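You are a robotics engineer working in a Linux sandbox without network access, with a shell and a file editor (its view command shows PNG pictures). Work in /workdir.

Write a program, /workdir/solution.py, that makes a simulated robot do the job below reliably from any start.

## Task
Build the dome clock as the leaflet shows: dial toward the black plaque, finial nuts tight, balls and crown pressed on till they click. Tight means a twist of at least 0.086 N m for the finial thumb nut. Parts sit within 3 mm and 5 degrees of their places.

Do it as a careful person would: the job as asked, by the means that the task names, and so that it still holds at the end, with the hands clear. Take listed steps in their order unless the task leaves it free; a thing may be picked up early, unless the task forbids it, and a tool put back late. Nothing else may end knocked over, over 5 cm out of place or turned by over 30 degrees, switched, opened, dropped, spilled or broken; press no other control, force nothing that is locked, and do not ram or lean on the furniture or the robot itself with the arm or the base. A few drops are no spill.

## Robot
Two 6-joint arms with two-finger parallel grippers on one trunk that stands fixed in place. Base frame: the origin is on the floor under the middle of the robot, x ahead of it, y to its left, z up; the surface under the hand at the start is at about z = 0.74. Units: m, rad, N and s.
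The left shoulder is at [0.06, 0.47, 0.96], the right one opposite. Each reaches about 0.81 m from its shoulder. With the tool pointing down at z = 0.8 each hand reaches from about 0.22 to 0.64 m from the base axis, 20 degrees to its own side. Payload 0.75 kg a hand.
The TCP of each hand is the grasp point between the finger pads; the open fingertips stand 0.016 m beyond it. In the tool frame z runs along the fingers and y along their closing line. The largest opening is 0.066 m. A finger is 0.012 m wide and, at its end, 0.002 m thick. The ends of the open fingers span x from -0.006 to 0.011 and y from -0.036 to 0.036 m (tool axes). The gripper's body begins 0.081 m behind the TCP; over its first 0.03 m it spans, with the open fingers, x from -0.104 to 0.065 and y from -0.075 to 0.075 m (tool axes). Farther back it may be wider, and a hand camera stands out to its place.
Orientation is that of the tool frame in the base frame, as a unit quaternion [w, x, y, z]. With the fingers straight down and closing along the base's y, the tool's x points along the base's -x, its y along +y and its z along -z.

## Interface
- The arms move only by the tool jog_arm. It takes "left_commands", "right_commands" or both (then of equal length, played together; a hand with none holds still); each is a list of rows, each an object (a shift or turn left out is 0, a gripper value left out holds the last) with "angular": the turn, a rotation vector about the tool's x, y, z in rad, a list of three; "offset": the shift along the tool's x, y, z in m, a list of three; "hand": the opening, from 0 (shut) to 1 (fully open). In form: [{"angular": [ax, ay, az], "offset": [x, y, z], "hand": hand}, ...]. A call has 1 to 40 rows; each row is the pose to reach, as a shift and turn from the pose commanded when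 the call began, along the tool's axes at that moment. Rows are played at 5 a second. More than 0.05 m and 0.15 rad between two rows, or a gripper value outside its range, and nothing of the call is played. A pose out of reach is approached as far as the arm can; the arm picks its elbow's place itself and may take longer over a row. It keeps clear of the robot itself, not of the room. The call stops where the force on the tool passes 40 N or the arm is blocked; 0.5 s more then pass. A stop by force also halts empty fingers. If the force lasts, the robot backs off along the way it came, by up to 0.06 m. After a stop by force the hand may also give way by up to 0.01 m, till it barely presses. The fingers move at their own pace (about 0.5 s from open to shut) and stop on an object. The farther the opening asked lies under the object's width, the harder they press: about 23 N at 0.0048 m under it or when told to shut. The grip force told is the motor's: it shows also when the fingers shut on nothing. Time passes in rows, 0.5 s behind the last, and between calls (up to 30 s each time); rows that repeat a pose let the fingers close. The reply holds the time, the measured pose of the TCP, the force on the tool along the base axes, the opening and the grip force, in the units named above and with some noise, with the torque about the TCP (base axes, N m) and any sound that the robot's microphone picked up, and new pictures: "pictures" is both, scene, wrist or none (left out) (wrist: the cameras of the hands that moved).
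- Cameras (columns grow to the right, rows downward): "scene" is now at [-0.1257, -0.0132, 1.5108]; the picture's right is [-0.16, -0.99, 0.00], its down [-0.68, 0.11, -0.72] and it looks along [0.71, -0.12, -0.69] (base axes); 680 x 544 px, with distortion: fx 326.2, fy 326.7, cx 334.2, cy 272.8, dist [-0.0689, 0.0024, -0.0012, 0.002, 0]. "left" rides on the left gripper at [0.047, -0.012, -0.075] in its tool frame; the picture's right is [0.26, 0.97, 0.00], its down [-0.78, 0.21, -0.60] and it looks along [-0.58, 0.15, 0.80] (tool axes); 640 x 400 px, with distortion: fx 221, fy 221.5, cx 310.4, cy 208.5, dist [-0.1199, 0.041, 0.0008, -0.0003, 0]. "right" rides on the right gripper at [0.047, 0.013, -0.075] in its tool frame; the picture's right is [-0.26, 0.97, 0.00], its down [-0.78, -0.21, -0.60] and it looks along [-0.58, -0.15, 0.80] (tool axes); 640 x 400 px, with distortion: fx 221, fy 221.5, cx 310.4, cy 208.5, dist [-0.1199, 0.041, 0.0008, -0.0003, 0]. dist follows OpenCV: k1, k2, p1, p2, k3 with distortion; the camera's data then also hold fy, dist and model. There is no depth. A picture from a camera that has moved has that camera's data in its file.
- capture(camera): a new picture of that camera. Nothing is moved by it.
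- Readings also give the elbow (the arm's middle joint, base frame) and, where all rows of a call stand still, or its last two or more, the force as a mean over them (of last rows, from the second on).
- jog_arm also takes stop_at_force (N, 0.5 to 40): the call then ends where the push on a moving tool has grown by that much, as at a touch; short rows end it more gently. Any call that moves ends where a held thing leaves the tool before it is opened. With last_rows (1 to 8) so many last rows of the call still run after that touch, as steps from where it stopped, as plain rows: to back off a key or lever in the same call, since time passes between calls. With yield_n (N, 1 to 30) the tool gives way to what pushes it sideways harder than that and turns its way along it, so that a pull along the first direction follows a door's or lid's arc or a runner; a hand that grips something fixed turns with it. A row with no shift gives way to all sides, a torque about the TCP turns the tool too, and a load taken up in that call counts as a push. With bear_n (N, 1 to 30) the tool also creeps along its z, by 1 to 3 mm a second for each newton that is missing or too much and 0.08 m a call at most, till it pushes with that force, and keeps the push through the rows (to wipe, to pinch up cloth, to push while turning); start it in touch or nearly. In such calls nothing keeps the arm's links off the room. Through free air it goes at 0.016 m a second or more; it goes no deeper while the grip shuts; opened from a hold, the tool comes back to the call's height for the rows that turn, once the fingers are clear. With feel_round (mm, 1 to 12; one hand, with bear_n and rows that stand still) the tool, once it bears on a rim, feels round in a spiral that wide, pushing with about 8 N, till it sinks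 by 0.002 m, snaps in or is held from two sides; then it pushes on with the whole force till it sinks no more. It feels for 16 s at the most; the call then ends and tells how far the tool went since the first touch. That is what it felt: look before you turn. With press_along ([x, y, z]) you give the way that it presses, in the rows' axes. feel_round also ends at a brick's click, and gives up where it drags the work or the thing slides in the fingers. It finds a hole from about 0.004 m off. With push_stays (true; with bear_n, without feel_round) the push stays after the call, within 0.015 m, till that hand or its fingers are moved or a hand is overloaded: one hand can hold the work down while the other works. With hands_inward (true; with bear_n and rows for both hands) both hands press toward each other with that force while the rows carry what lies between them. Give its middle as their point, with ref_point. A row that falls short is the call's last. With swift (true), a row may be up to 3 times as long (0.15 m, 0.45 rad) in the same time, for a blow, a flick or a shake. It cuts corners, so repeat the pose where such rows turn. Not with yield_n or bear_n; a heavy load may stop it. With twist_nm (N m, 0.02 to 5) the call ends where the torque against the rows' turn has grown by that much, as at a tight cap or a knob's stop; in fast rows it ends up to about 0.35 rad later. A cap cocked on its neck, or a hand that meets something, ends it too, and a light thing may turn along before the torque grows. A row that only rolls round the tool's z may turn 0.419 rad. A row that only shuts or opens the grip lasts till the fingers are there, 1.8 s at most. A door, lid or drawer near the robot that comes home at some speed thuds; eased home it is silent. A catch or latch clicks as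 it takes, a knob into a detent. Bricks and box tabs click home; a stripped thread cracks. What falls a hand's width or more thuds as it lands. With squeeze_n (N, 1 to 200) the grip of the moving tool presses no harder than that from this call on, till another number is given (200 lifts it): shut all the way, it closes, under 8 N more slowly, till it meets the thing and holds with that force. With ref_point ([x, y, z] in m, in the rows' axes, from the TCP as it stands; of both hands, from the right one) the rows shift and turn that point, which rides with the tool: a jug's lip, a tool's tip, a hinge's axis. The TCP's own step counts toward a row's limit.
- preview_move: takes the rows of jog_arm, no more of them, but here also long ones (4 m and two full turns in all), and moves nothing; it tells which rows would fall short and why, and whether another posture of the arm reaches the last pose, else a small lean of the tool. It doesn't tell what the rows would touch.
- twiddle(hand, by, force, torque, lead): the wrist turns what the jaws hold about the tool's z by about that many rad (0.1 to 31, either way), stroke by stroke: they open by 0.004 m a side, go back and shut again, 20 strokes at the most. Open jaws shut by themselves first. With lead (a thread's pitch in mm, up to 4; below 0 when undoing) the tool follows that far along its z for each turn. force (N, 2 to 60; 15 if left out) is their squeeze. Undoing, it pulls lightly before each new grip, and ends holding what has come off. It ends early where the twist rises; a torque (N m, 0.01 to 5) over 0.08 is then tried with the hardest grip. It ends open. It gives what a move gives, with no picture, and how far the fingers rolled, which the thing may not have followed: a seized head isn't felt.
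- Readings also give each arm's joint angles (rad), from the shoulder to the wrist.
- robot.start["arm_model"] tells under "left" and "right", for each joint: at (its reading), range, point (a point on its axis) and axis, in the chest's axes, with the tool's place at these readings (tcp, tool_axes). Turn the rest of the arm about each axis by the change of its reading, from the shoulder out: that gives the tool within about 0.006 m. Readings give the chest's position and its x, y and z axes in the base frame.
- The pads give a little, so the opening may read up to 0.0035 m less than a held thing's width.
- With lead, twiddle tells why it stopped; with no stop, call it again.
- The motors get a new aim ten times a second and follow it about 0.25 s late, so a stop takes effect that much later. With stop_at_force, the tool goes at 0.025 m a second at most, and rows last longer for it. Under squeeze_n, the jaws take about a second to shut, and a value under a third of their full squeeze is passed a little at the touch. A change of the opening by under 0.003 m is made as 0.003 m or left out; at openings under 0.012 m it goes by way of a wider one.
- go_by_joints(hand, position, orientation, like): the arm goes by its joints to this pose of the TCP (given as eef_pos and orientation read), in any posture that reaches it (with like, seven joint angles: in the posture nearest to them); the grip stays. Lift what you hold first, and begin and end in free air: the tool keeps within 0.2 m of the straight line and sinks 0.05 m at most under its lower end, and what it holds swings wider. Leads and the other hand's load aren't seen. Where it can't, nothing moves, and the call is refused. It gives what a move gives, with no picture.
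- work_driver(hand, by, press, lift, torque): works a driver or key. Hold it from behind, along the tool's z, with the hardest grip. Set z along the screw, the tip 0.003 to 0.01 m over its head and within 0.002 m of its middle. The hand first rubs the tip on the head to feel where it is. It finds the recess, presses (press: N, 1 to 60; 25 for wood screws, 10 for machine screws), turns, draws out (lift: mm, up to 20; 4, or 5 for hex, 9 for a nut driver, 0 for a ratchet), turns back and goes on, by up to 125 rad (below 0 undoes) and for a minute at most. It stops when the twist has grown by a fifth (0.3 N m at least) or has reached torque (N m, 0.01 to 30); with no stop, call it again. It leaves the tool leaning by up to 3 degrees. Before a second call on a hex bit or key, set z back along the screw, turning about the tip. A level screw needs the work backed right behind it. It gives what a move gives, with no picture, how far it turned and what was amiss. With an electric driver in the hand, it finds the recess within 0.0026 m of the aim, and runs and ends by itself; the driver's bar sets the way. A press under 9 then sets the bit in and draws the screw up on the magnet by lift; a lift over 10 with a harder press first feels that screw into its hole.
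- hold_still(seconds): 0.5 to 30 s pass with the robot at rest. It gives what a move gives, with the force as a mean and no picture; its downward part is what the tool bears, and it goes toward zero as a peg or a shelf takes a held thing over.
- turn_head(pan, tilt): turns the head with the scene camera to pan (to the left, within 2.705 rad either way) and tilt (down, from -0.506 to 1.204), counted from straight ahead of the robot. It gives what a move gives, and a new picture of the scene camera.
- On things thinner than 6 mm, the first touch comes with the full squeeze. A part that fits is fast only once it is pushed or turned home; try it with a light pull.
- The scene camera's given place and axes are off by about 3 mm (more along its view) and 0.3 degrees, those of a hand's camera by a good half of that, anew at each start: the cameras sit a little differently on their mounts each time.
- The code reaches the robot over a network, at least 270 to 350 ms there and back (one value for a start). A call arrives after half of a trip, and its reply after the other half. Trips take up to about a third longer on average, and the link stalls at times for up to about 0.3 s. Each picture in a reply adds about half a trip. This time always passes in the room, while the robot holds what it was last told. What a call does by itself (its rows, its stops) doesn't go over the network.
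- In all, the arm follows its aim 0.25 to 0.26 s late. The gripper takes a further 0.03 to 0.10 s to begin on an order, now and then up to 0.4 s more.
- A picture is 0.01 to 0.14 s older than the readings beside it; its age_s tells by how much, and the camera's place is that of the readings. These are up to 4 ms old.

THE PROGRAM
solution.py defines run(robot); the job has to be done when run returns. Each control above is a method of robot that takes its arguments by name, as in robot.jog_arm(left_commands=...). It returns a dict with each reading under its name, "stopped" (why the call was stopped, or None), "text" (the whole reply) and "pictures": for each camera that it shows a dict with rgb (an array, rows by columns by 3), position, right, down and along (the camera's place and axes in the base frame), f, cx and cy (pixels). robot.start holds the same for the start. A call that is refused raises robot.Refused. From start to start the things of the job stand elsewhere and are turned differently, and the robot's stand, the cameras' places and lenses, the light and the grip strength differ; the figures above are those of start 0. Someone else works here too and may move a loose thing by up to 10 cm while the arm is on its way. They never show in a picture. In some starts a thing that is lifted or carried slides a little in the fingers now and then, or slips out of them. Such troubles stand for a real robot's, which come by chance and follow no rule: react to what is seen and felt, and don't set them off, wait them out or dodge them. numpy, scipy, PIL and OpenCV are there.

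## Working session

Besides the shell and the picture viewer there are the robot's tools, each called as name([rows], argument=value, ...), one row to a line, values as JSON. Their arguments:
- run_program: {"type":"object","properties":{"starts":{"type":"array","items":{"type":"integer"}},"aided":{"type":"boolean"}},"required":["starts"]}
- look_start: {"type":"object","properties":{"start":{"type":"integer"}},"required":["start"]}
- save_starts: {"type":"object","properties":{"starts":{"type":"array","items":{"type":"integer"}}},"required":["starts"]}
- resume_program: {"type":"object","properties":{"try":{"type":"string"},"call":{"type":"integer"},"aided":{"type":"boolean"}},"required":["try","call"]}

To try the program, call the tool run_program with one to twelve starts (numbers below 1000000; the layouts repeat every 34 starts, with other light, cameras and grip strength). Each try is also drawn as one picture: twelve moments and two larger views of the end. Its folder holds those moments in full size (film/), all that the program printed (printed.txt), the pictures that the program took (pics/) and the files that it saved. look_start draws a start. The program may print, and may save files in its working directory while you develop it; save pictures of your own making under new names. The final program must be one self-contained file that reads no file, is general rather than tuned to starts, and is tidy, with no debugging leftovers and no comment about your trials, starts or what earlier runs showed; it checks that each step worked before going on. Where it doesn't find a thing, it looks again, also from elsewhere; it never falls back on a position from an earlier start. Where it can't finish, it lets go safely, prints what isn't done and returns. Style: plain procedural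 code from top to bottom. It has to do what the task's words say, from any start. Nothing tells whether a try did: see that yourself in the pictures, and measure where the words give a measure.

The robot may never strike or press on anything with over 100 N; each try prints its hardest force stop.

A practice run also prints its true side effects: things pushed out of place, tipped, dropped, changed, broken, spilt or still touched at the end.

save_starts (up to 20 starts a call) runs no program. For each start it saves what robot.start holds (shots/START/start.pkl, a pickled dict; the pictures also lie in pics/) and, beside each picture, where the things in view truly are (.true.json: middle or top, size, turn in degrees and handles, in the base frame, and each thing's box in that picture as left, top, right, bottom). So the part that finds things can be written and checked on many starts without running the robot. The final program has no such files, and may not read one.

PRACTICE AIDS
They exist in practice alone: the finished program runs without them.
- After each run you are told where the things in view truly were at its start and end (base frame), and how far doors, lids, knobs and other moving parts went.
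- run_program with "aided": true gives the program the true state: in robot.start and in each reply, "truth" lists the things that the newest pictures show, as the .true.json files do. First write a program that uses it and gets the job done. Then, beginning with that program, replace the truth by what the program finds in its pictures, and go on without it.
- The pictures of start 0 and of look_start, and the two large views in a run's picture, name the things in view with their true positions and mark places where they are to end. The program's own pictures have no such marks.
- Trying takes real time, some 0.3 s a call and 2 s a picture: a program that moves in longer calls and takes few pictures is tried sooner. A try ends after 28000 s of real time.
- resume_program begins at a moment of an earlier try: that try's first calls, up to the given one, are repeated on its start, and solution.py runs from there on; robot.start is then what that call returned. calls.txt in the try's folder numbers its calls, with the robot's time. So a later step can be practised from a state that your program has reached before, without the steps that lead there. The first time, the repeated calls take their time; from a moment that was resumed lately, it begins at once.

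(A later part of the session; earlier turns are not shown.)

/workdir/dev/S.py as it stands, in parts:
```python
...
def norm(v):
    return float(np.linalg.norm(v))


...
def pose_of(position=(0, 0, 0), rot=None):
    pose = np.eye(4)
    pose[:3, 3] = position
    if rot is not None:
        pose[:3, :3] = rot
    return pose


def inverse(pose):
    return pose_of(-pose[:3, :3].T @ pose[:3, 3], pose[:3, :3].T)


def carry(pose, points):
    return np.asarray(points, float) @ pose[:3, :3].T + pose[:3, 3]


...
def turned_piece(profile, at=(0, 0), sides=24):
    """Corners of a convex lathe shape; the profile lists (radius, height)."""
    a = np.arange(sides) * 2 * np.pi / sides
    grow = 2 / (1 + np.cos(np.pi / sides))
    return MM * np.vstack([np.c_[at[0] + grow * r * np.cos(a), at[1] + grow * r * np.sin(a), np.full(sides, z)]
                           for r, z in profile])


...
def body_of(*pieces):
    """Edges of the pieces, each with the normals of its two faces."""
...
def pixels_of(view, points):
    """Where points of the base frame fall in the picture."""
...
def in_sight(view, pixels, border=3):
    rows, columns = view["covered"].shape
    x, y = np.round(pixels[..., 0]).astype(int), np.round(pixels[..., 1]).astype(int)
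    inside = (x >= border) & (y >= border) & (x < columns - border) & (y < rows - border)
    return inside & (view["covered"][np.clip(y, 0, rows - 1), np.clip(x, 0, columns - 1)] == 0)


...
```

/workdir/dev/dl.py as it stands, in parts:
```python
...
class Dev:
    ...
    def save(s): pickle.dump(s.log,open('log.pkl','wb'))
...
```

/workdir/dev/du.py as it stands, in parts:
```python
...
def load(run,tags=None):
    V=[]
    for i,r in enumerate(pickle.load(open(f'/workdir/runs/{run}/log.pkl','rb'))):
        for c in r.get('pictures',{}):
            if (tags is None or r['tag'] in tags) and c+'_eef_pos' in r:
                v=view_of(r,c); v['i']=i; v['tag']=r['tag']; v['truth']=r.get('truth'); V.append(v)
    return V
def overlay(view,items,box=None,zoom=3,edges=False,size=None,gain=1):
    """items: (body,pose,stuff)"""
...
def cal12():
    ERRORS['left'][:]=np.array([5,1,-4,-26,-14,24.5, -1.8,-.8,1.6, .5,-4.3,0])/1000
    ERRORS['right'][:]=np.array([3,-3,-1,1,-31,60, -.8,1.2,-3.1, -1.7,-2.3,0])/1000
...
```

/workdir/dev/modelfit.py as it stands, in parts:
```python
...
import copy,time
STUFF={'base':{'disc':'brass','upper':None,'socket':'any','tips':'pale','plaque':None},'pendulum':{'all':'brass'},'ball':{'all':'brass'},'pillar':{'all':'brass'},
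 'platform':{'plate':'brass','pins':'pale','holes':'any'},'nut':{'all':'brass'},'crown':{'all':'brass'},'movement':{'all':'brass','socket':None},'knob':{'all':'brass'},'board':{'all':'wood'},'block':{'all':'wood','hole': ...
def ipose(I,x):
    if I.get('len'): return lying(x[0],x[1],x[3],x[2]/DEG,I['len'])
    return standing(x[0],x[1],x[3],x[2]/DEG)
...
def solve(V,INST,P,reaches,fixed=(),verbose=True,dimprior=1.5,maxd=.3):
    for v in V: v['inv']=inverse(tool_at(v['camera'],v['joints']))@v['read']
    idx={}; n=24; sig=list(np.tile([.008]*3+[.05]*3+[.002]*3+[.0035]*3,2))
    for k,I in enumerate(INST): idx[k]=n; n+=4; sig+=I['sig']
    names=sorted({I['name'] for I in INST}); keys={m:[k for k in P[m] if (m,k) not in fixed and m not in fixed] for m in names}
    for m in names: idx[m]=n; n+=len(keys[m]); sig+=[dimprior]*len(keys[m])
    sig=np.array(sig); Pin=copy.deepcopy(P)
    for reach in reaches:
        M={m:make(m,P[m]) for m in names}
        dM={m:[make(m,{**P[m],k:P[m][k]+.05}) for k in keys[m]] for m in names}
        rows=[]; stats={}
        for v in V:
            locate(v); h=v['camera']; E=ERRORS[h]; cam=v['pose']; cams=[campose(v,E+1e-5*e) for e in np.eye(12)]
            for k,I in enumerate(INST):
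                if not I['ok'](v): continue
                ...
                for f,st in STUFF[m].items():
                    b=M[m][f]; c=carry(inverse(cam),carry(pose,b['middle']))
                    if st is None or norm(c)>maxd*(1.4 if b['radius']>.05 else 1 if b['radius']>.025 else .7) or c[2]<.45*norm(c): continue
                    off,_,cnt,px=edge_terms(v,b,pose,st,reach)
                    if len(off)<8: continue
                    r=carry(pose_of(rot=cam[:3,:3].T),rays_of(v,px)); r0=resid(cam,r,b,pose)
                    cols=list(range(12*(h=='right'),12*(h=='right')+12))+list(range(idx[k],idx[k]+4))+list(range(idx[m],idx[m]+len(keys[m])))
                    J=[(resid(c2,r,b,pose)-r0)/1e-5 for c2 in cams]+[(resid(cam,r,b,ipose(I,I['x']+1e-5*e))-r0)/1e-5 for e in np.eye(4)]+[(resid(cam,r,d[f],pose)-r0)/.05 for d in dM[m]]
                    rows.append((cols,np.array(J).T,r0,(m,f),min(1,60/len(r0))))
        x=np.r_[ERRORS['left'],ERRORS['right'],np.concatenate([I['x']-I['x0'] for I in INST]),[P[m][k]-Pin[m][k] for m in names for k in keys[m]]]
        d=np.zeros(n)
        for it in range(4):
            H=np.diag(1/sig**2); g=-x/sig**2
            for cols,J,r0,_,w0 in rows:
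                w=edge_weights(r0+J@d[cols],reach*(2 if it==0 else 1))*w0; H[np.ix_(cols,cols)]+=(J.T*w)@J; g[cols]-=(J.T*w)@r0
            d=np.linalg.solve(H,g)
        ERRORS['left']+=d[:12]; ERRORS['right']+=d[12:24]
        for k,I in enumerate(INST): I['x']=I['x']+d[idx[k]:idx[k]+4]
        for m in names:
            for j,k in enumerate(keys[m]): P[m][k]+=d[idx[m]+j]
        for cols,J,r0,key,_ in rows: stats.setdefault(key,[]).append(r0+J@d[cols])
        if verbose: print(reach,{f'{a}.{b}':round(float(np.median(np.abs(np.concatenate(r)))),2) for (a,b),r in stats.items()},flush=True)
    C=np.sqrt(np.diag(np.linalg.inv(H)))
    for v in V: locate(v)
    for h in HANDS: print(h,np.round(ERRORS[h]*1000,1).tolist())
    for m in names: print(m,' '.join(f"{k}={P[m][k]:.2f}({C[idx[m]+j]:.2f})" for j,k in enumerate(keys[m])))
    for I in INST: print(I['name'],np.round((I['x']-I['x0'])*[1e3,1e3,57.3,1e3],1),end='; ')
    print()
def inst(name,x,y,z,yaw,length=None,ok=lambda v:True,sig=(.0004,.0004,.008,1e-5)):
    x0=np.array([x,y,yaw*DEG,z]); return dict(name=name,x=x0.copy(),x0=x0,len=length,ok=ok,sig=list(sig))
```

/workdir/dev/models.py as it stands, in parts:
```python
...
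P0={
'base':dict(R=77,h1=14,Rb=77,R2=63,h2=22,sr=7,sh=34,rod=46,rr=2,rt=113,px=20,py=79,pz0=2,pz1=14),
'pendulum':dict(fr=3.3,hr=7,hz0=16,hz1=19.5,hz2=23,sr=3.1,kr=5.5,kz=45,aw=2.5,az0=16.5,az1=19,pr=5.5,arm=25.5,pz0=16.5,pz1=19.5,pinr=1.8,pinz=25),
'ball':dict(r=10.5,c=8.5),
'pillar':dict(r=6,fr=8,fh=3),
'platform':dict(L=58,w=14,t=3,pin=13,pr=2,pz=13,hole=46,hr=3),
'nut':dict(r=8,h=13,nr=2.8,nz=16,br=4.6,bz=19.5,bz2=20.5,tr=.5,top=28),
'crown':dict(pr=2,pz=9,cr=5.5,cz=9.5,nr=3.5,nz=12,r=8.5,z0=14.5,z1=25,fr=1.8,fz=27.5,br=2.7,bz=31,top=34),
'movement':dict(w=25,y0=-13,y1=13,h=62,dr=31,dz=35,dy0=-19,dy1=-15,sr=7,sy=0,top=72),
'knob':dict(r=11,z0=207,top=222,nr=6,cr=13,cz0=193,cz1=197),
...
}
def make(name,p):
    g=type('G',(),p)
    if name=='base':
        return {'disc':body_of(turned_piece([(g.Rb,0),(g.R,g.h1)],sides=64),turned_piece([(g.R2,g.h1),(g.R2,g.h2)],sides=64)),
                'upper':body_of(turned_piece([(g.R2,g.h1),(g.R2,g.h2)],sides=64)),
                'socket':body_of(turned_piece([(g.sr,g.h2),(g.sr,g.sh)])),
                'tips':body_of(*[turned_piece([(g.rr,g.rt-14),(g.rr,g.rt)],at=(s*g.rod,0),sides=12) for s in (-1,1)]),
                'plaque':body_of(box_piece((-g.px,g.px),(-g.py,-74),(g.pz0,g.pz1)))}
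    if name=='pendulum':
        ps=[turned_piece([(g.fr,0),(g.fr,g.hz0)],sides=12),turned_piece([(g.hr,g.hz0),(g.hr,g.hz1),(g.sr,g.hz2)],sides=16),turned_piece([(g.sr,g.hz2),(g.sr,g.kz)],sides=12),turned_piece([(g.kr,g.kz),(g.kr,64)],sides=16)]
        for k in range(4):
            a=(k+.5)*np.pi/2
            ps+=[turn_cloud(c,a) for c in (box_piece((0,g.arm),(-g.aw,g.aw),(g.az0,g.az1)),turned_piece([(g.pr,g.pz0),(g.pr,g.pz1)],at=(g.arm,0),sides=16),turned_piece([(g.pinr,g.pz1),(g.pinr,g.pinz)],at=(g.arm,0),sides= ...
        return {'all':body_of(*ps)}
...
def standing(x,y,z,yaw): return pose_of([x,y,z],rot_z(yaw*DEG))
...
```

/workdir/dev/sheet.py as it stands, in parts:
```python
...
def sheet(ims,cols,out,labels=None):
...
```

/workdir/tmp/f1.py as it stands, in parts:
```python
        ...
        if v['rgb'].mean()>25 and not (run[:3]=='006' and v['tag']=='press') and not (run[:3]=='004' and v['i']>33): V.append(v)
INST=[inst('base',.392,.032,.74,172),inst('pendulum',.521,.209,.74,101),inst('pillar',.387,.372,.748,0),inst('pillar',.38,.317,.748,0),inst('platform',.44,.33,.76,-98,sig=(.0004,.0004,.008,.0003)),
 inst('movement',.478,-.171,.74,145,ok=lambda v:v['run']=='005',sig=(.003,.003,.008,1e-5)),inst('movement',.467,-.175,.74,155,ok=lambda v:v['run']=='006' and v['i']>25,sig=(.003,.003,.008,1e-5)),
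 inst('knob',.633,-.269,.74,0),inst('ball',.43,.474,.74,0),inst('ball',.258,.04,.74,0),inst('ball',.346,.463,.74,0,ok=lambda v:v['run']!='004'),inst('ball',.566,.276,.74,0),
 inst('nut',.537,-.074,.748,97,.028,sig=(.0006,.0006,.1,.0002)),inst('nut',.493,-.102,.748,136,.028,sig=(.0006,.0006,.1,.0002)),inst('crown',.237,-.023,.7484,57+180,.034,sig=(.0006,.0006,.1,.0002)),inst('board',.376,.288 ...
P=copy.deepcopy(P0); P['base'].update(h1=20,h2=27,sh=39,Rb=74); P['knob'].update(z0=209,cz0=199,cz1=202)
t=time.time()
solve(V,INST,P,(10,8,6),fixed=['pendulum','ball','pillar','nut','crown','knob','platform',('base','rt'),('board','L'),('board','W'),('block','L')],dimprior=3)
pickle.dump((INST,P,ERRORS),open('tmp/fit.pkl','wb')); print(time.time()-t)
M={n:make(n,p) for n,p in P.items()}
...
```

```bash
cd /workdir; python3 - <<'E'
s=open('tmp/f1.py').read()
s=s.replace("pickle.dump((INST,P,ERRORS),open('tmp/fit.pkl','wb'))","solve(V,INST,P,(5,4,3,3,2,2),fixed=[('base','rt'),('board','L'),('board','W'),('block','L'),('nut','top'),('crown','top'),('knob','top'),('movement','top'),('platform','pz'),('base','px'),('base','py'),('base','pz0'),('base','pz1')],dimprior=1.5,verbose=True)\npickle.dump(([I['x'] for I in INST],P,ERRORS),open('tmp/fit.pkl','wb'))")
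s=s.replace("dimprior=3)","dimprior=3,verbose=False)")
s=s.replace("inst('nut',.537,-.074,.748,97,.028,sig=(.0006,.0006,.1,.0002)),inst('nut',.493,-.102,.748,136,.028,sig=(.0006,.0006,.1,.0002))","inst('nut',.537,-.074,.748,97,.028,sig=(.003,.003,.1,.0002)),inst('nut',.493,-.102,.748,136,.028,sig=(.003,.003,.1,.0002))").replace("57+180,.034,sig=(.0006,.0006,.1,.0002)","57+180,.034,sig=(.003,.003,.1,.0002)")
open('tmp/f1.py','w').write(s)
E
python3 tmp/f1.py | tail -n +15 | cut -c1-420 | tail -17
```

```text
2 {'base.disc': 0.39, 'base.tips': 0.57, 'base.socket': 0.63, 'pendulum.all': 0.42, 'platform.plate': 0.36, 'board.all': 0.2, 'ball.all': 0.45, 'pillar.all': 0.26, 'platform.pins': 0.48, 'platform.holes': 0.33, 'crown.all': 0.25, 'block.all': 0.27, 'movement.all': 0.37, 'block.hole': 0.2, 'nut.all': 0.38, 'knob.all': 0.79}
2 {'base.disc': 0.38, 'base.tips': 0.62, 'base.socket': 0.62, 'pendulum.all': 0.42, 'platform.plate': 0.36, 'platform.holes': 0.36, 'board.all': 0.2, 'ball.all': 0.44, 'pillar.all': 0.26, 'platform.pins': 0.46, 'crown.all': 0.23, 'block.all': 0.28, 'movement.all': 0.37, 'block.hole': 0.15, 'nut.all': 0.39, 'knob.all': 0.71}
left [10.5, 2.5, 2.6, -25.6, -18.0, 25.4, -1.5, -0.3, 0.1, -0.9, -3.9, 1.2]
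right [12.4, -4.5, 5.6, -1.2, -34.9, 62.5, -0.7, -0.0, -1.6, 2.1, -4.2, 0.0]
ball r=9.71(0.05) c=6.96(0.17)
base R=75.77(0.06) h1=14.80(0.16) Rb=74.60(0.06) R2=65.35(0.36) h2=24.58(0.25) sr=7.05(0.08) sh=33.66(0.32) rod=48.57(0.06) rr=1.47(0.04)
block t=18.46(0.12) hr=3.17(0.06)
board t=7.30(0.09)
crown pr=2.37(0.12) pz=8.75(0.35) cr=5.50(0.22) cz=9.51(0.58) nr=3.63(0.47) nz=11.52(0.49) r=8.21(0.09) z0=15.52(0.38) z1=24.52(0.33) fr=2.21(0.33) fz=26.52(0.42) br=2.73(0.23) bz=30.26(0.57)
knob r=12.17(0.90) z0=208.87(1.43) nr=6.00(1.50) cr=14.48(1.07) cz0=197.41(0.60) cz1=202.00(1.50)
movement w=23.68(0.06) y0=-14.76(0.68) y1=13.03(0.67) h=60.04(0.14) dr=31.31(0.12) dz=34.04(0.20) dy0=-18.88(0.67) dy1=-16.84(0.71) sr=6.98(0.36) sy=-0.70(1.04)
nut r=7.74(0.04) h=12.98(0.16) nr=3.84(0.19) nz=15.77(0.23) br=5.03(0.14) bz=19.30(0.64) bz2=20.26(0.34) tr=0.72(0.16)
pendulum fr=3.62(0.20) hr=7.89(0.23) hz0=15.46(0.97) hz1=18.96(0.60) hz2=22.81(1.24) sr=3.07(0.11) kr=5.06(0.09) kz=45.30(0.56) aw=2.72(0.12) az0=13.63(0.19) az1=16.95(0.21) pr=5.56(0.09) arm=24.86(0.09) pz0=13.44(0.19) pz1=17.08(0.25) pinr=1.70(0.19) pinz=24.48(0.71)
pillar r=6.87(0.03) fr=8.80(0.02) fh=4.70(0.25)
platform L=57.94(0.06) w=14.50(0.04) t=3.13(0.19) pin=13.99(0.08) pr=2.42(0.06) hole=48.77(0.08) hr=2.85(0.06)
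base [ 0.6 -1.5 -0.1  0. ]; pendulum [ 1.1  0.4  0.1 -0. ]; pillar [ 2.2  0.6  0.  -0. ]; pillar [ 1.6  0.1  0.  -0. ]; platform [ 1.3 -0.   0.2 -0.8]; movement [2.1 0.5 0.5 0. ]; movement [ 1.9  0.7  0.6 -0. ]; knob [-0.   0.2  0.   0. ]; ball [ 0.7  0.3 -0.   0. ]; ball [ 0.6 -0.6  0.  -0. ]; ball [0. 0. 0. 0.]; ball [ 0.4  0.3  0.  -0. ]; nut [-9.3  1.3  0.8 -0.1]; nut [ 2.1  3.4  0.6 -0.3]; crown [ 1.9 -0.9  0.7 
16.29205346107483
```

View /workdir/tmp/b.png

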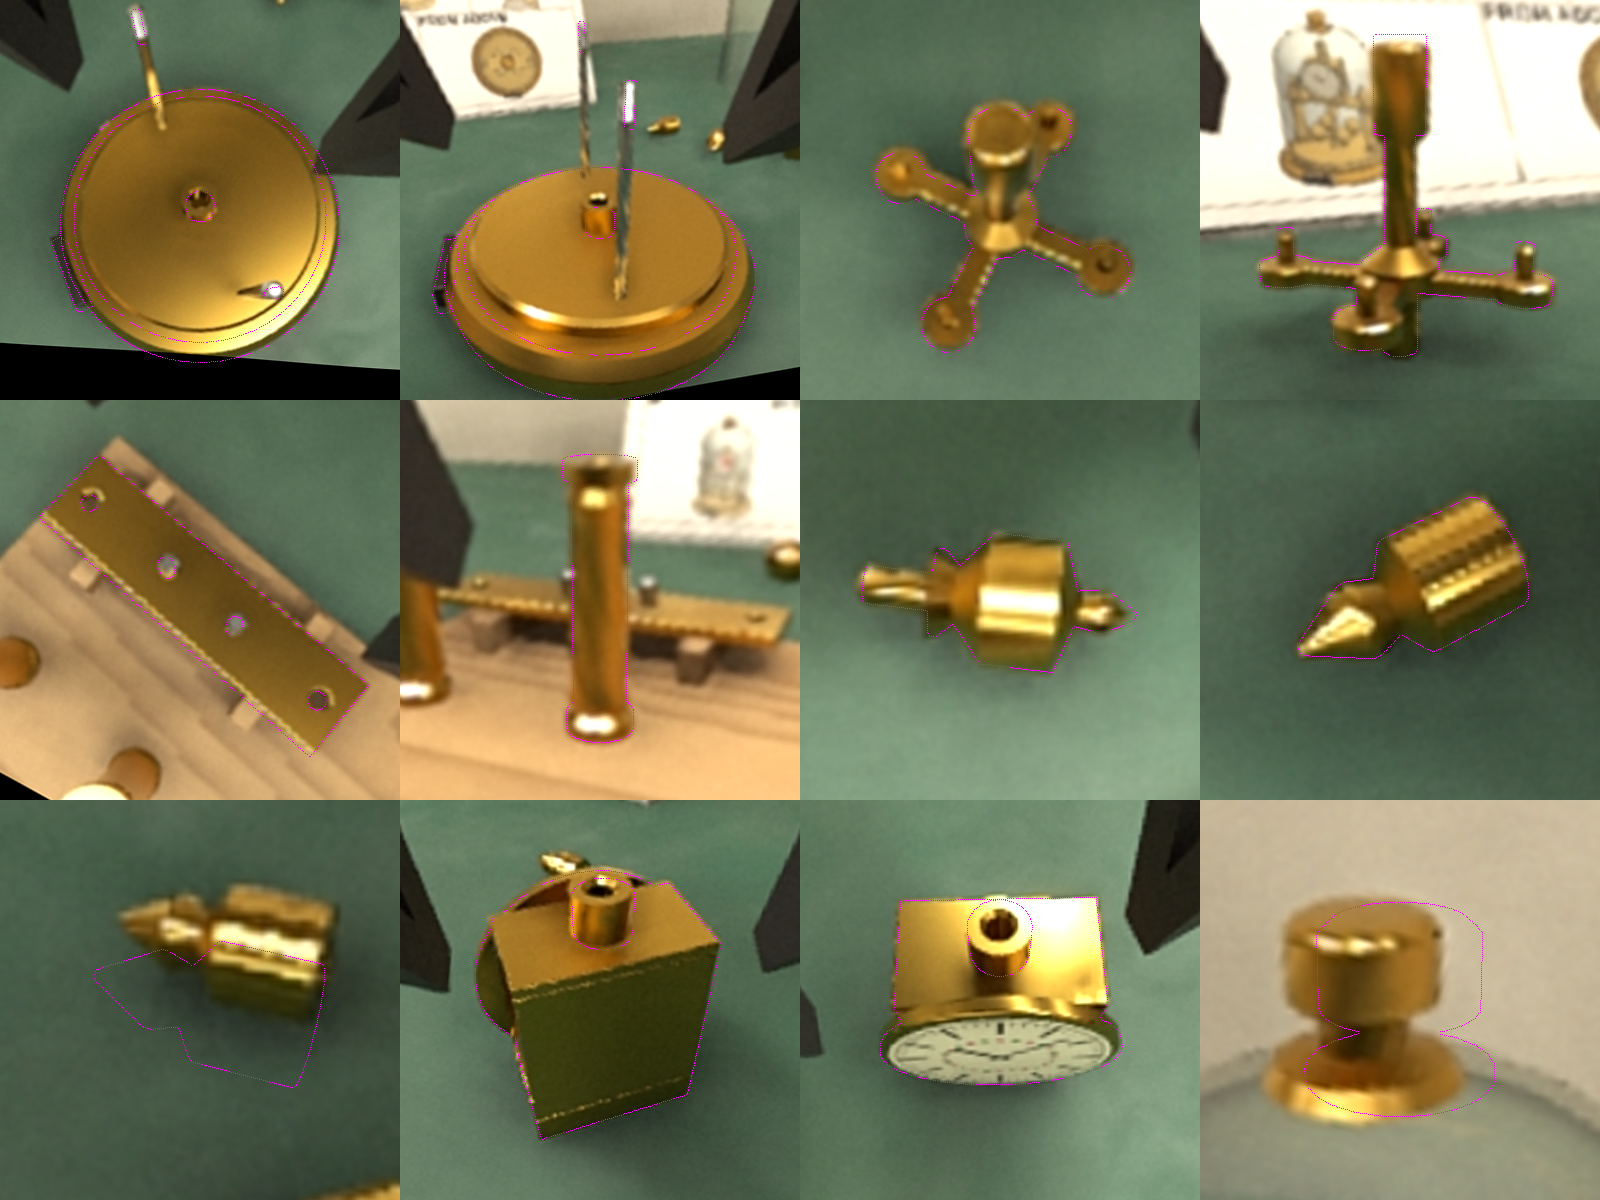

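```bash
cd /workdir; cat > tmp/f2.py <<'E'
import sys; sys.path.insert(0,'/workdir/dev')
from modelfit import *
X,P,E=pickle.load(open('tmp/fit.pkl','rb')); ERRORS.update(E)
V=[]
for run in ('004_start12','005_start12'):
    for v in load(run): v['run']=run[:3]; V.append(v)
B=make('ball',P0['ball'])['all']
c=[]
for v in V:
    for p in ([.321,.5455,.74],[.43,.474,.74],[.258,.04,.74],[.566,.276,.74]):
        if p[0]==.321 and v['run']!='004': continue
        q=np.array(p)+[0,0,.0085]; px=pixels_of(v,q); l=carry(inverse(v['pose']),q)
        if in_sight(v,px,20) and l[2]>.5*norm(l) and v['rgb'].mean()>25: c.append((norm(l),v,p))
c.sort(key=lambda t:t[0])
ims=[]
for d,v,p in c[:8]:
    pose=fit([v],[(B,'brass')],pose_of(p),np.array([.003,.003,1e-6,1e-6,1e-6,1e-6]))['pose']
    print(round(d,3),np.round((pose[:3,3]-p)*1e3,1))
    ims.append(overlay(v,[(B,pose,'brass')],edges=True,size=300,gain=1.4))
v=[v for v in V if v['run']=='004' and v['i']==7][0]
pose=standing(X[0][0],X[0][1],.74,X[0][2]/DEG)
b=make('base',P['base'])
sheet(ims,4,'tmp/a.png')
im=overlay(v,[(b['disc'],pose,'brass')],edges=True,size=1200,gain=1.3); im=im.crop((0,250,1200,1000))
A=Image.open('tmp/a.png'); W=Image.new('RGB',(1200,1350)); W.paste(A,(0,0)); W.paste(im,(0,600)); W.save('tmp/a.png')
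E
python3 tmp/f2.py
```

```text
0.143 [ 0.9 -0.4 -0. ]
0.15 [-0.5  0.8  0. ]
0.158 [ 1.  -1.9 -0. ]
0.171 [ 0.8 -0.3 -0. ]
0.173 [-2.3 -0.5 -0. ]
0.177 [-0.   1.1 -0. ]
0.184 [ 0.8 -0.2 -0. ]
0.192 [ 1.8 -0.2 -0. ]
```

View /workdir/tmp/a.png

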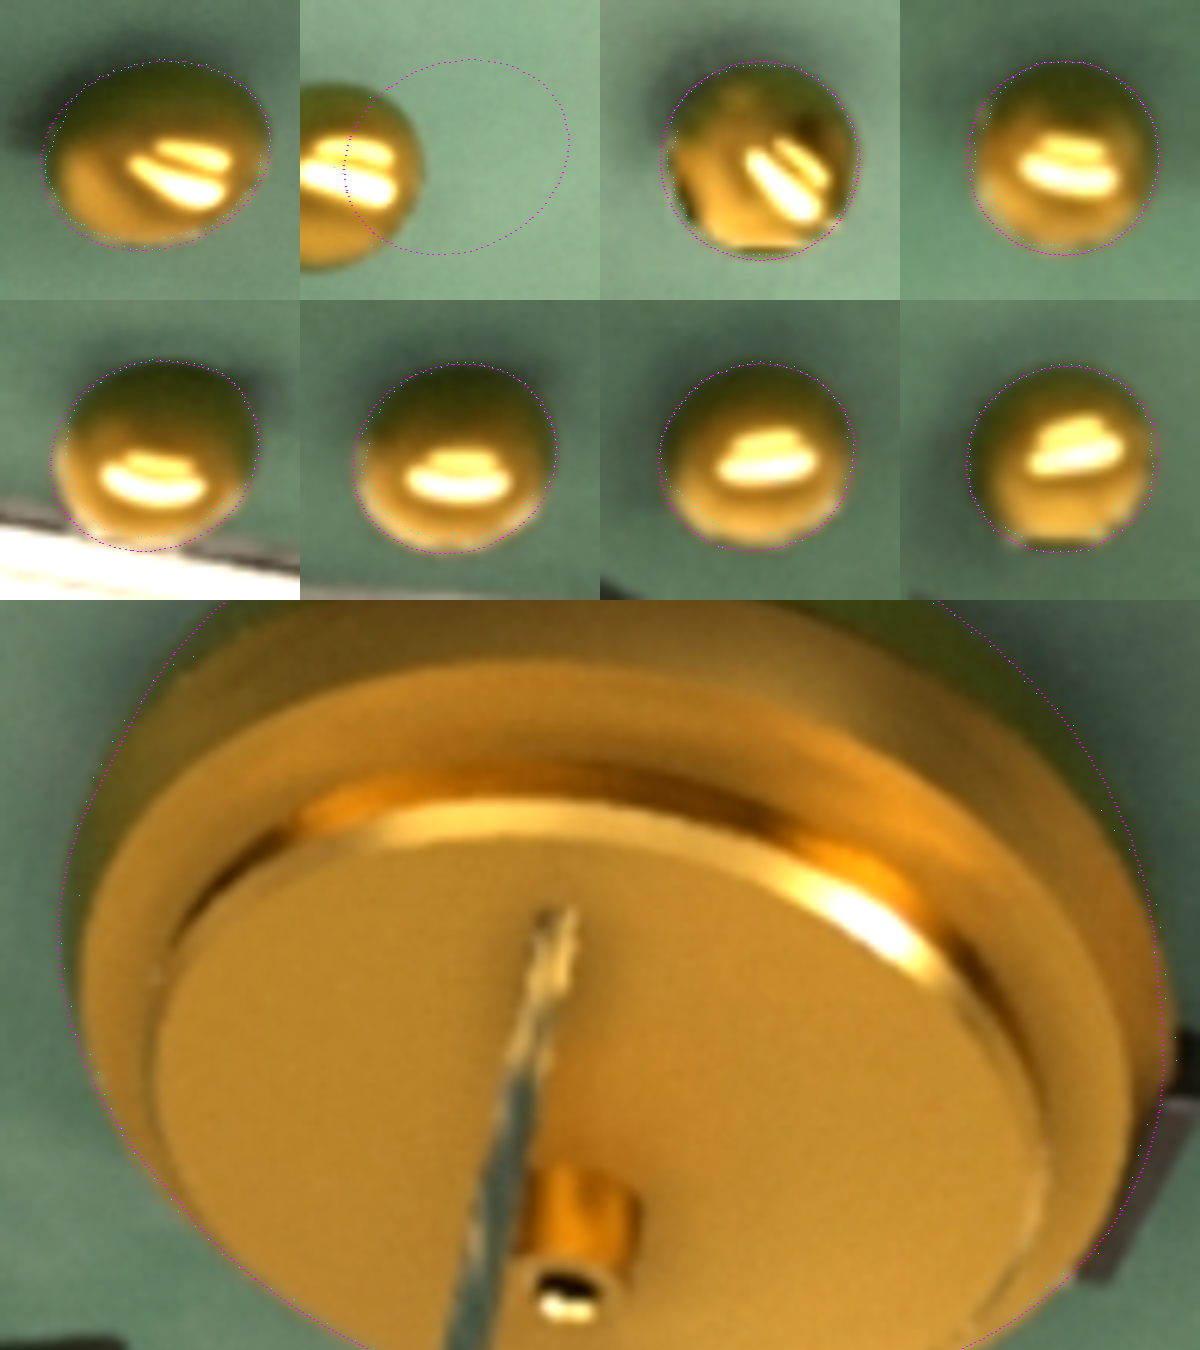

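```bash
cd /workdir; python3 - <<'E'
s=open('dev/models.py').read()
s=s.replace("dict(R=77,h1=14,Rb=77,R2=63,h2=22,sr=7,sh=34,rod=46,rr=2,rt=113,px=20,py=79,pz0=2,pz1=14)","dict(R=77,h0=9,R1=72,h1=19,R2=62,h2=27,sr=7.2,sh=38,rod=48.6,rr=2,rt=113,px=20,py=79,pz0=2,pz1=14,hr=3.8)")
s=s.replace("turned_piece([(g.Rb,0),(g.R,g.h1)],sides=64),turned_piece([(g.R2,g.h1),(g.R2,g.h2)],sides=64)),","turned_piece([(g.R,0),(g.R,g.h0),(g.R1,g.h1)],sides=64),turned_piece([(g.R2,g.h1),(g.R2,g.h2-2),(g.R2-2,g.h2)],sides=64)),\n                'hole':body_of(turned_piece([(g.hr,g.sh-.05),(g.hr,g.sh)],sides=16)),'ledge':body_of(turned_piece([(g.R1,g.h1-.05),(g.R1,g.h1)],sides=64)),'top':body_of(turned_piece([(g.R2-2,g.h2-.05),(g.R2-2,g.h2)],sides=64)),")
s=s.replace("'upper':body_of(turned_piece([(g.R2,g.h1),(g.R2,g.h2)],sides=64)),\n","\n")
s=s.replace("'pendulum':dict(fr=3.3,hr=7,hz0=16,hz1=19.5,hz2=23,sr=3.1,kr=5.5,kz=45,aw=2.5,az0=16.5,az1=19,pr=5.5,arm=25.5,pz0=16.5,pz1=19.5,pinr=1.8,pinz=25)","'pendulum':dict(fr=3.5,hr=8,hz0=13.5,hz1=18.5,hz2=22.5,sr=3.1,kr=5.5,kz=45,aw=2.7,az0=13.5,az1=17,pr=5.7,arm=25,pz0=13.5,pz1=17,pinr=1.8,pinz=24.5)")
s=s.replace("dict(r=6,fr=8,fh=3)","dict(r=6.5,fr=8.3,fh=4)").replace("pin=13,pr=2,pz=13,hole=46","pin=14,pr=2.4,pz=13,hole=48.6").replace("w=25,y0=-13,y1=13,h=62,dr=31,dz=35","w=24,y0=-13,y1=13,h=60,dr=31,dz=34")
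s=s.replace("def make(name,p):\n    g=type('G',(),p)\n","""P0['finger']=dict(x0=0,x1=9.5,tz=16,y0=-.5,y1=2.5,rx0=-22,rx1=15,ry0=6,ry1=27)
def make(name,p):
    g=type('G',(),p)
    if name=='finger':
        return {s:body_of(MM*np.array([[x,s*y,g.tz] for x in (g.x0,g.x1) for y in (g.y0,g.y1)]+[[x,s*y,z] for x,z in ((g.rx0,-56),(g.rx1,-42)) for y in (g.ry0,g.ry1)])) for s in (-1,1)}
""")
open('dev/models.py','w').write(s)
s=open('dev/modelfit.py').read()
s=s.replace("'base':{'disc':'brass','upper':None,","'base':{'disc':'brass','hole':'dark','ledge':None,'top':'any',")
s=s.replace("    sig=np.array(sig); Pin","    ib=n; n+=1; sig+=[.5]\n    sig=np.array(sig); Pin")
s=s.replace("rows.append((cols,np.array(J).T,r0,","J.append(np.full(len(r0),1.*(st=='brass'))); cols.append(ib); r0=r0+BIAS[0]*(st=='brass')\n                    rows.append((cols,np.array(J).T,r0,")
s=s.replace("for m in names for k in keys[m]]]","for m in names for k in keys[m]],BIAS]")
s=s.replace("ERRORS['left']+=d[:12];","BIAS[0]+=d[ib]; ERRORS['left']+=d[:12];").replace("def ipose","BIAS=np.zeros(1)\ndef ipose").replace("    for h in HANDS: print(h","    print('bias',BIAS)\n    for h in HANDS: print(h")
open('dev/modelfit.py','w').write(s)
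s=open('tmp/f1.py').read()
s=s.replace(".392,.032",".392,.030").replace("P['base'].update(h1=20,h2=27,sh=39,Rb=74); ","")
s=s.replace("fixed=['pendulum','ball','pillar','nut','crown','knob','platform',('base','rt')","fixed=['pendulum','ball','pillar','nut','crown','knob','platform',('base','R'),('base','rt')").replace("fixed=[('base','rt')","fixed=['ball',('base','R'),('base','rt')")
s=s.replace("cal12()","X,P,E=pickle.load(open('tmp/fit.pkl','rb')); ERRORS.update(E)").replace("(10,8,6)","(6,5,4)").replace("inst('nut',.537,-.074,.748,97,.028,sig=(.003,.003,","inst('nut',.538,-.0705,.748,97,.028,sig=(.001,.001,").replace("inst('nut',.493,-.102","inst('nut',.495,-.099").replace("inst('knob',.633,-.269,.74,0)","inst('knob',.633,-.265,.74,0,sig=(.005,.005,1,1e-5))")
s=s.replace("open('tmp/fit.pkl','wb')","open('tmp/fit2.pkl','wb')")
open('tmp/f1.py','w').write(s)
E
python3 tmp/f1.py | tail -n +15 | cut -c1-520 | tail -17
```

```text
2 {'base.disc': 0.32, 'base.top': 0.31, 'base.tips': 0.57, 'base.hole': 0.74, 'base.socket': 0.62, 'pendulum.all': 0.41, 'platform.plate': 0.37, 'platform.holes': 0.32, 'board.all': 0.19, 'ball.all': 0.58, 'pillar.all': 0.26, 'platform.pins': 0.55, 'crown.all': 0.23, 'block.all': 0.32, 'movement.all': 0.39, 'block.hole': 0.14, 'nut.all': 0.4, 'knob.all': 0.14}
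bias [0.54]
left [9.7, 3.1, 2.5, -25.7, -18.2, 25.0, -1.8, -0.4, 0.0, -1.1, -2.5, 0.6]
right [11.2, -4.7, 4.7, -1.2, -32.3, 62.5, -0.4, -0.0, -1.6, 1.9, -5.1, 0.2]
ball 
base h0=12.71(0.15) R1=71.91(0.35) h1=19.74(0.34) R2=61.71(0.02) h2=27.39(0.08) sr=8.11(0.07) sh=34.90(0.25) rod=47.96(0.06) rr=1.49(0.04) hr=3.97(0.11)
block t=18.85(0.12) hr=3.16(0.06)
board t=7.02(0.09)
crown pr=2.68(0.12) pz=8.51(0.32) cr=5.82(0.27) cz=9.62(0.58) nr=4.03(0.53) nz=11.40(0.52) r=8.53(0.10) z0=15.29(0.36) z1=24.67(0.27) fr=2.47(0.36) fz=26.78(0.40) br=3.06(0.23) bz=30.49(0.50)
knob r=12.20(0.15) z0=208.83(0.42) nr=6.00(1.50) cr=14.13(0.36) cz0=197.82(0.44) cz1=202.00(1.50)
movement w=24.15(0.07) y0=-14.46(0.65) y1=13.56(0.63) h=60.69(0.15) dr=31.27(0.10) dz=35.31(0.18) dy0=-19.15(0.63) dy1=-14.27(0.66) sr=7.34(0.40) sy=0.29(0.76)
nut r=8.13(0.04) h=13.50(0.16) nr=4.15(0.21) nz=16.39(0.23) br=5.36(0.10) bz=19.29(0.50) bz2=20.70(0.26) tr=1.27(0.12)
pendulum fr=4.23(0.21) hr=8.58(0.24) hz0=13.08(0.50) hz1=18.71(0.68) hz2=22.57(0.93) sr=3.49(0.11) kr=6.00(0.09) kz=45.67(0.49) aw=3.66(0.14) az0=13.44(0.20) az1=16.93(0.22) pr=6.27(0.09) arm=24.86(0.10) pz0=13.10(0.17) pz1=16.98(0.25) pinr=2.17(0.21) pinz=24.42(0.63)
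pillar r=7.40(0.04) fr=9.39(0.03) fh=4.87(0.25)
platform L=58.51(0.06) w=15.19(0.05) t=3.43(0.18) pin=13.99(0.08) pr=2.40(0.06) hole=48.92(0.07) hr=2.93(0.05)
base [1.6 0.6 0.  0. ]; pendulum [ 1.4  0.7  0.2 -0. ]; pillar [ 2.3  0.9  0.  -0. ]; pillar [ 1.7  0.4 -0.  -0. ]; platform [ 1.3  0.3  0.3 -0.8]; movement [ 2.2 -0.3  0.2  0. ]; movement [ 1.8  0.3  0.8 -0. ]; knob [  2.3   1.7 -20.7   0. ]; ball [-0.1  0.1  0.  -0. ]; ball [ 0.5 -0.4  0.  -0. ]; ball [0. 0. 0. 0.]; ball [ 0.   0.1  0.  -0. ]; nut [ 0.7 -1.   1.7 -0.1]; nut [ 0.6 -0.4  0.6 -0.2]; crown [ 2.3 -1.4  0.7 -0.2]; board [1.6 0.8 0.2 0. ]; block [3.4 0.8 0.3 0. ]; 
18.794166564941406
```

```bash
cd /workdir; cat tmp/err.py | head -60; ls runs/005_start12 | head -20; sed -n 1,30p runs/005_start12/printed.txt
```

```text
import sys; sys.path.insert(0,'/workdir/dev')
from sfm import *
from scipy.optimize import least_squares
np.set_printoptions(suppress=True,linewidth=200,precision=2)
V,X=pickle.load(open(sys.argv[1]+'/sfm.pkl','rb'))
V=[v for v in V if v['n']>60]
for v in V:
    h=v['h']; r=v['r']; v['pe']=np.array(r[h+'_eef_pos']); v['Re']=q2R(r[h+'_orientation'])
mount={h:(Rot.from_matrix([v['Re'].T@v['R0'] for v in V if v['h']==h]).mean().as_matrix(),np.mean([v['Re'].T@(v['t0']-v['pe']) for v in V if v['h']==h],0)) for h in SH}
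def model(x,v,mode):
    h=v['h']; k=0 if h=='left' else 1
    y=x[7+k*NP:7+(k+1)*NP]; q=v['q']; p,R,P,A=fk(h,q,True)
    dq=y[:6].copy()
    g=np.array([0,0,-1.])
    if 'g' in mode:
        tau=np.array([A[j]@np.cross(p-R[:,2]*0.1-P[j],g) for j in range(6)]); dq+=y[12:18]*tau
    if 'b' in mode:
        qc=ik(h,*v['r']['cmd'][h]); dq+=y[18:24]*np.tanh((q-qc)/0.003)
    if 's' in mode:
        dq+=y[24:30]*np.sin(q)+y[30:36]*np.cos(q)
    p1,R1=fk(h,q+dq); dR=R1@R.T
    t=p1+dR@(v['t0']-p); Rc=dR@v['R0']
    t=t+R1@y[6:9]; Rc=R1@Rot.from_rotvec(y[9:12]).as_matrix()@R1.T@Rc
    return t,Rc
NP=36
def res(x,mode):
    G=Rot.from_rotvec(x[:3]).as_matrix(); out=[]
    for v in V:
        t,R=model(x,v,mode); c=np.array([.4,0,.9])
        out.append(np.r_[(t-(c+(1+x[6])*G@(v['t']-c)+x[3:6]))*1000,Rot.from_matrix(R@(G@v['R']).T).as_rotvec()*300])
    return np.array(out)
for mode in ['','g','b','gb','gbs']:
    s=least_squares(lambda x:np.r_[res(x,mode).ravel(),x*10],np.zeros(7+2*NP),loss='soft_l1')
    e=res(s.x,mode); print('mode',mode,'rms',np.sqrt((e**2).mean(0)),'mad',np.median(abs(e),0)*1.48)
    print(' gauge',s.x[:7]*1000)
    for k in range(2):
        y=s.x[7+k*NP:7+(k+1)*NP]*1000; print('  dq',y[:6].round(0),'mount',y[6:12].round(1),'g',y[12:18].round(0),'b',y[18:24].round(1),y[24:].round(0) if 's' in mode else '')
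calls.txt
film
film.png
log.pkl
pics
printed.txt
sfm.pkl
solution.py
   3.1  right at [ 0.22   -0.4502  1.0967] err [ 0.  -0.2 -3.3] [ 0.9  0.  -0.1] F [1.1, 1.2, -0.2] T [-0.01, -0.02, -0.09] w 0.066 g 0.1 None []
   5.0 cal left at [0.4202 0.4241 0.9182] err [ 1.8 -2.1  3.8] [-0.6 -0.7  0. ] F [0.8, -0.2, 1.6] T [0.01, 0.06, 0.03] w 0.066 g 0.0 None []
   9.0 cal left at [0.3884 0.2371 0.9025] err [-0.3  3.3 -0.3] [ 0.2 -0.   0.8] F [-3.3, 1.1, 0.7] T [-0.05, -0.06, 0.09] w 0.066 g 0.1 None []
  11.5 cal left at [0.3584 0.1915 0.9128] err [ 0.5  3.8 -0.6] [ 0.2 -0.2 -0. ] F [-2.3, 3.3, -0.3] T [-0.07, 0.01, -0.04] w 0.066 g 0.0 None []
  14.9 cal left at [0.349  0.2021 0.9894] err [-2.3 -0.8 -8.7] [ 1.2  0.8 -0.8] F [-0.3, -0.6, -2.7] T [-0.06, -0.02, -0.05] w 0.066 g 0.2 None []
  17.8 cal left at [0.3172 0.433  0.9514] err [ 0.6 -2.6 -0.2] [-0.2  0.1 -0.1] F [3.2, -0.9, 0.4] T [0.05, 0.02, 0.03] w 0.066 g 0.1 None []
  20.4 cal left at [0.5158 0.2572 0.927 ] err [-1.5  2.6  1. ] [ 0.2  0.  -0.1] F [-3.7, 3.2, -0.3] T [-0.03, -0.01, -0.03] w 0.066 g 0.0 None []
  22.9 cal left at [0.3138 0.3602 0.969 ] err [ 0.9 -3.2  0.7] [-0.  -0.6 -0.2] F [2.7, -2.1, 0.9] T [0.02, -0.04, 0.04] w 0.066 g 0.0 None []
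  26.3 cal left at [0.3281 0.0118 0.9831] err [ 2.6  2.7 -2.4] [ 0.9 -0.2 -0.1] F [-3.2, 6.7, -1.4] T [-0.04, -0.01, -0.05] w 0.066 g 0.1 None []
  30.3 cal left at [0.4582 0.3137 0.9784] err [ 0.9 -1.9 -5.2] [ 0.3  0.5 -0. ] F [5.0, -2.4, -0.4] T [0.01, -0.01, 0.07] w 0.066 g 0.0 None []
  35.2 cal left at [0.5046 0.4293 0.917 ] err [ 1.1 -3.3  1.9] [-0.4 -0.1 -0.2] F [-0.4, 1.0, 0.7] T [0.04, -0.02, -0.02] w 0.066 g 0.0 None []
  40.8 cal left at [0.4635 0.413  0.9801] err [-1.8  1.8 -2.6] [-0.5  0.4  0.6] F [-3.8, 0.7, -0.7] T [-0.02, -0.06, 0.0] w 0.066 g 0.0 None []
  42.8 cal left at [0.3337 0.3693 0.906 ] err [ 2.3  0.3 -0.3] [-0.3 -0.   0. ] F [2.6, -0.9, -0.2] T [0.01, 0.0, -0.09] w 0.066 g 0.1 None []
  45.2 cal left at [0.322  0.1632 0.8992] err [ 0.2  3.  -1.4] [ 0.6 -0.3  0.7] F [-2.3, 2.5, -0.2] T [-0.03, -0.03, 0.05] w 0.066 g 0.0 None []
  48.3 cal left at [0.3789 0.3168 0.9607] err [-1.4 -1.3 -4.7] [ 0.3  0.6 -0.6] F [1.2, -0.9, -1.4] T [0.02, -0.05, -0.06] w 0.066 g 0.1 None []
  52.5 cal left at [0.3685 0.2347 0.9199] err [-0.6  3.7  0.3] [ 0.2 -0.2 -0.2] F [-2.1, 2.6, -0.7] T [0.04, -0.01, -0.06] w 0.066 g 0.1 None []
  57.1 cal left at [0.3462 0.3332 0.9688] err [ 1.4 -3.1 -1. ] [ 0.1 -0.1  0.1] F [3.8, -2.3, 0.4] T [-0.03, -0.04, -0.02] w 0.066 g 0.0 None []
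  59.8 cal left at [0.4012 0.2552 0.9837] err [-1.   3.7 -0.3] [ 0.4 -0.2  0. ] F [-2.8, 2.6, -0.9] T [-0.04, -0.03, -0.04] w 0.066 g 0.0 None []
  63.0 cal left at [0.3045 0.0712 0.9266] err [ 2.7  3.6 -1.8] [ 0.5 -0.3  0.6] F [-2.4, 3.8, -0.9] T [0.02, 0.0, 0.04] w 0.066 g 0.0 None []
  65.9 cal left at [0.4915 0.3502 0.9756] err [-3.2  0.5 -0.3] [ 0.   0.1 -0.5] F [-3.7, 1.7, -0.9] T [0.02, -0.07, -0.03] w 0.066 g 0.1 None []
  67.9 cal left at [0.3578 0.3395 0.952 ] err [ 2.2  0.5 -0.6] [0.2 0.  0.1] F [3.7, -1.6, 0.8] T [-0.01, 0.06, -0.07] w 0.066 g 0.0 None []
  69.7 cal left at [0.3803 0.4359 0.9596] err [-2.8 -2.  -2.9] [-0.3  0.7 -0.6] F [-2.0, 0.4, -1.8] T [-0.01, -0.08, -0.02] w 0.066 g 0.0 None []
  72.2 cal left at [0.4434 0.3593 0.9626] err [-2.2  2.4 -0.4] [-0.1  0.2  0.6] F [-2.2, -0.3, -0.5] T [0.04, 0.03, 0.03] w 0.066 g 0.0 None []
  74.8 cal left at [0.377  0.2015 0.912 ] err [-0.8  2.5 -0.8] [ 0.3 -0.2  0.6] F [-4.2, 1.7, -0.2] T [-0.05, -0.08, 0.05] w 0.066 g 0.2 None []
  77.2 cal left at [0.4431 0.383  0.966 ] err [-2.4 -0.4 -7.2] [ 0.2  1.1 -0.7] F [-1.2, 0.3, -1.8] T [0.03, -0.04, -0.06] w 0.066 g 0.1 None []
  80.3 cal left at [0.3432 0.0069 0.9944] err [ 0.3  0.8 -1.9] [ 0.6 -0.4  0.4] F [-4.5, 6.7, -2.4] T [-0.08, 0.0, 0.02] w 0.066 g 0.0 None []
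  82.0 cal left at [0.2832 0.0598 0.9585] err [ 3.4  0.1 -9. ] [ 1.2 -0.2 -0. ] F [2.2, -5.4, 1.1] T [0.05, 0.04, -0.03] w 0.066 g 0.0 None []
  85.9 cal left at [0.3154 0.2132 0.9121] err [ 0.6 -1.7 -2.3] [ 0.6 -0.3 -0.7] F [3.3, -2.3, 0.3] T [0.03, 0.01, -0.04] w 0.066 g 0.1 None []
  88.7 cal left at [0.3224 0.2281 0.9382] err [-3.2  0.4 -6.9] [1.1 0.4 0. ] F [-0.2, -0.8, -2.5] T [-0.02, -0.07, 0.04] w 0.066 g 0.1 None []
  91.4 cal left at [0.4627 0.3744 0.9937] err [-2.1 -1.2 -0.2] [-0.1  0.3 -0. ] F [-2.1, 1.7, -0.2] T [0.01, 0.03, 0.03] w 0.066 g 0.1 None []
```

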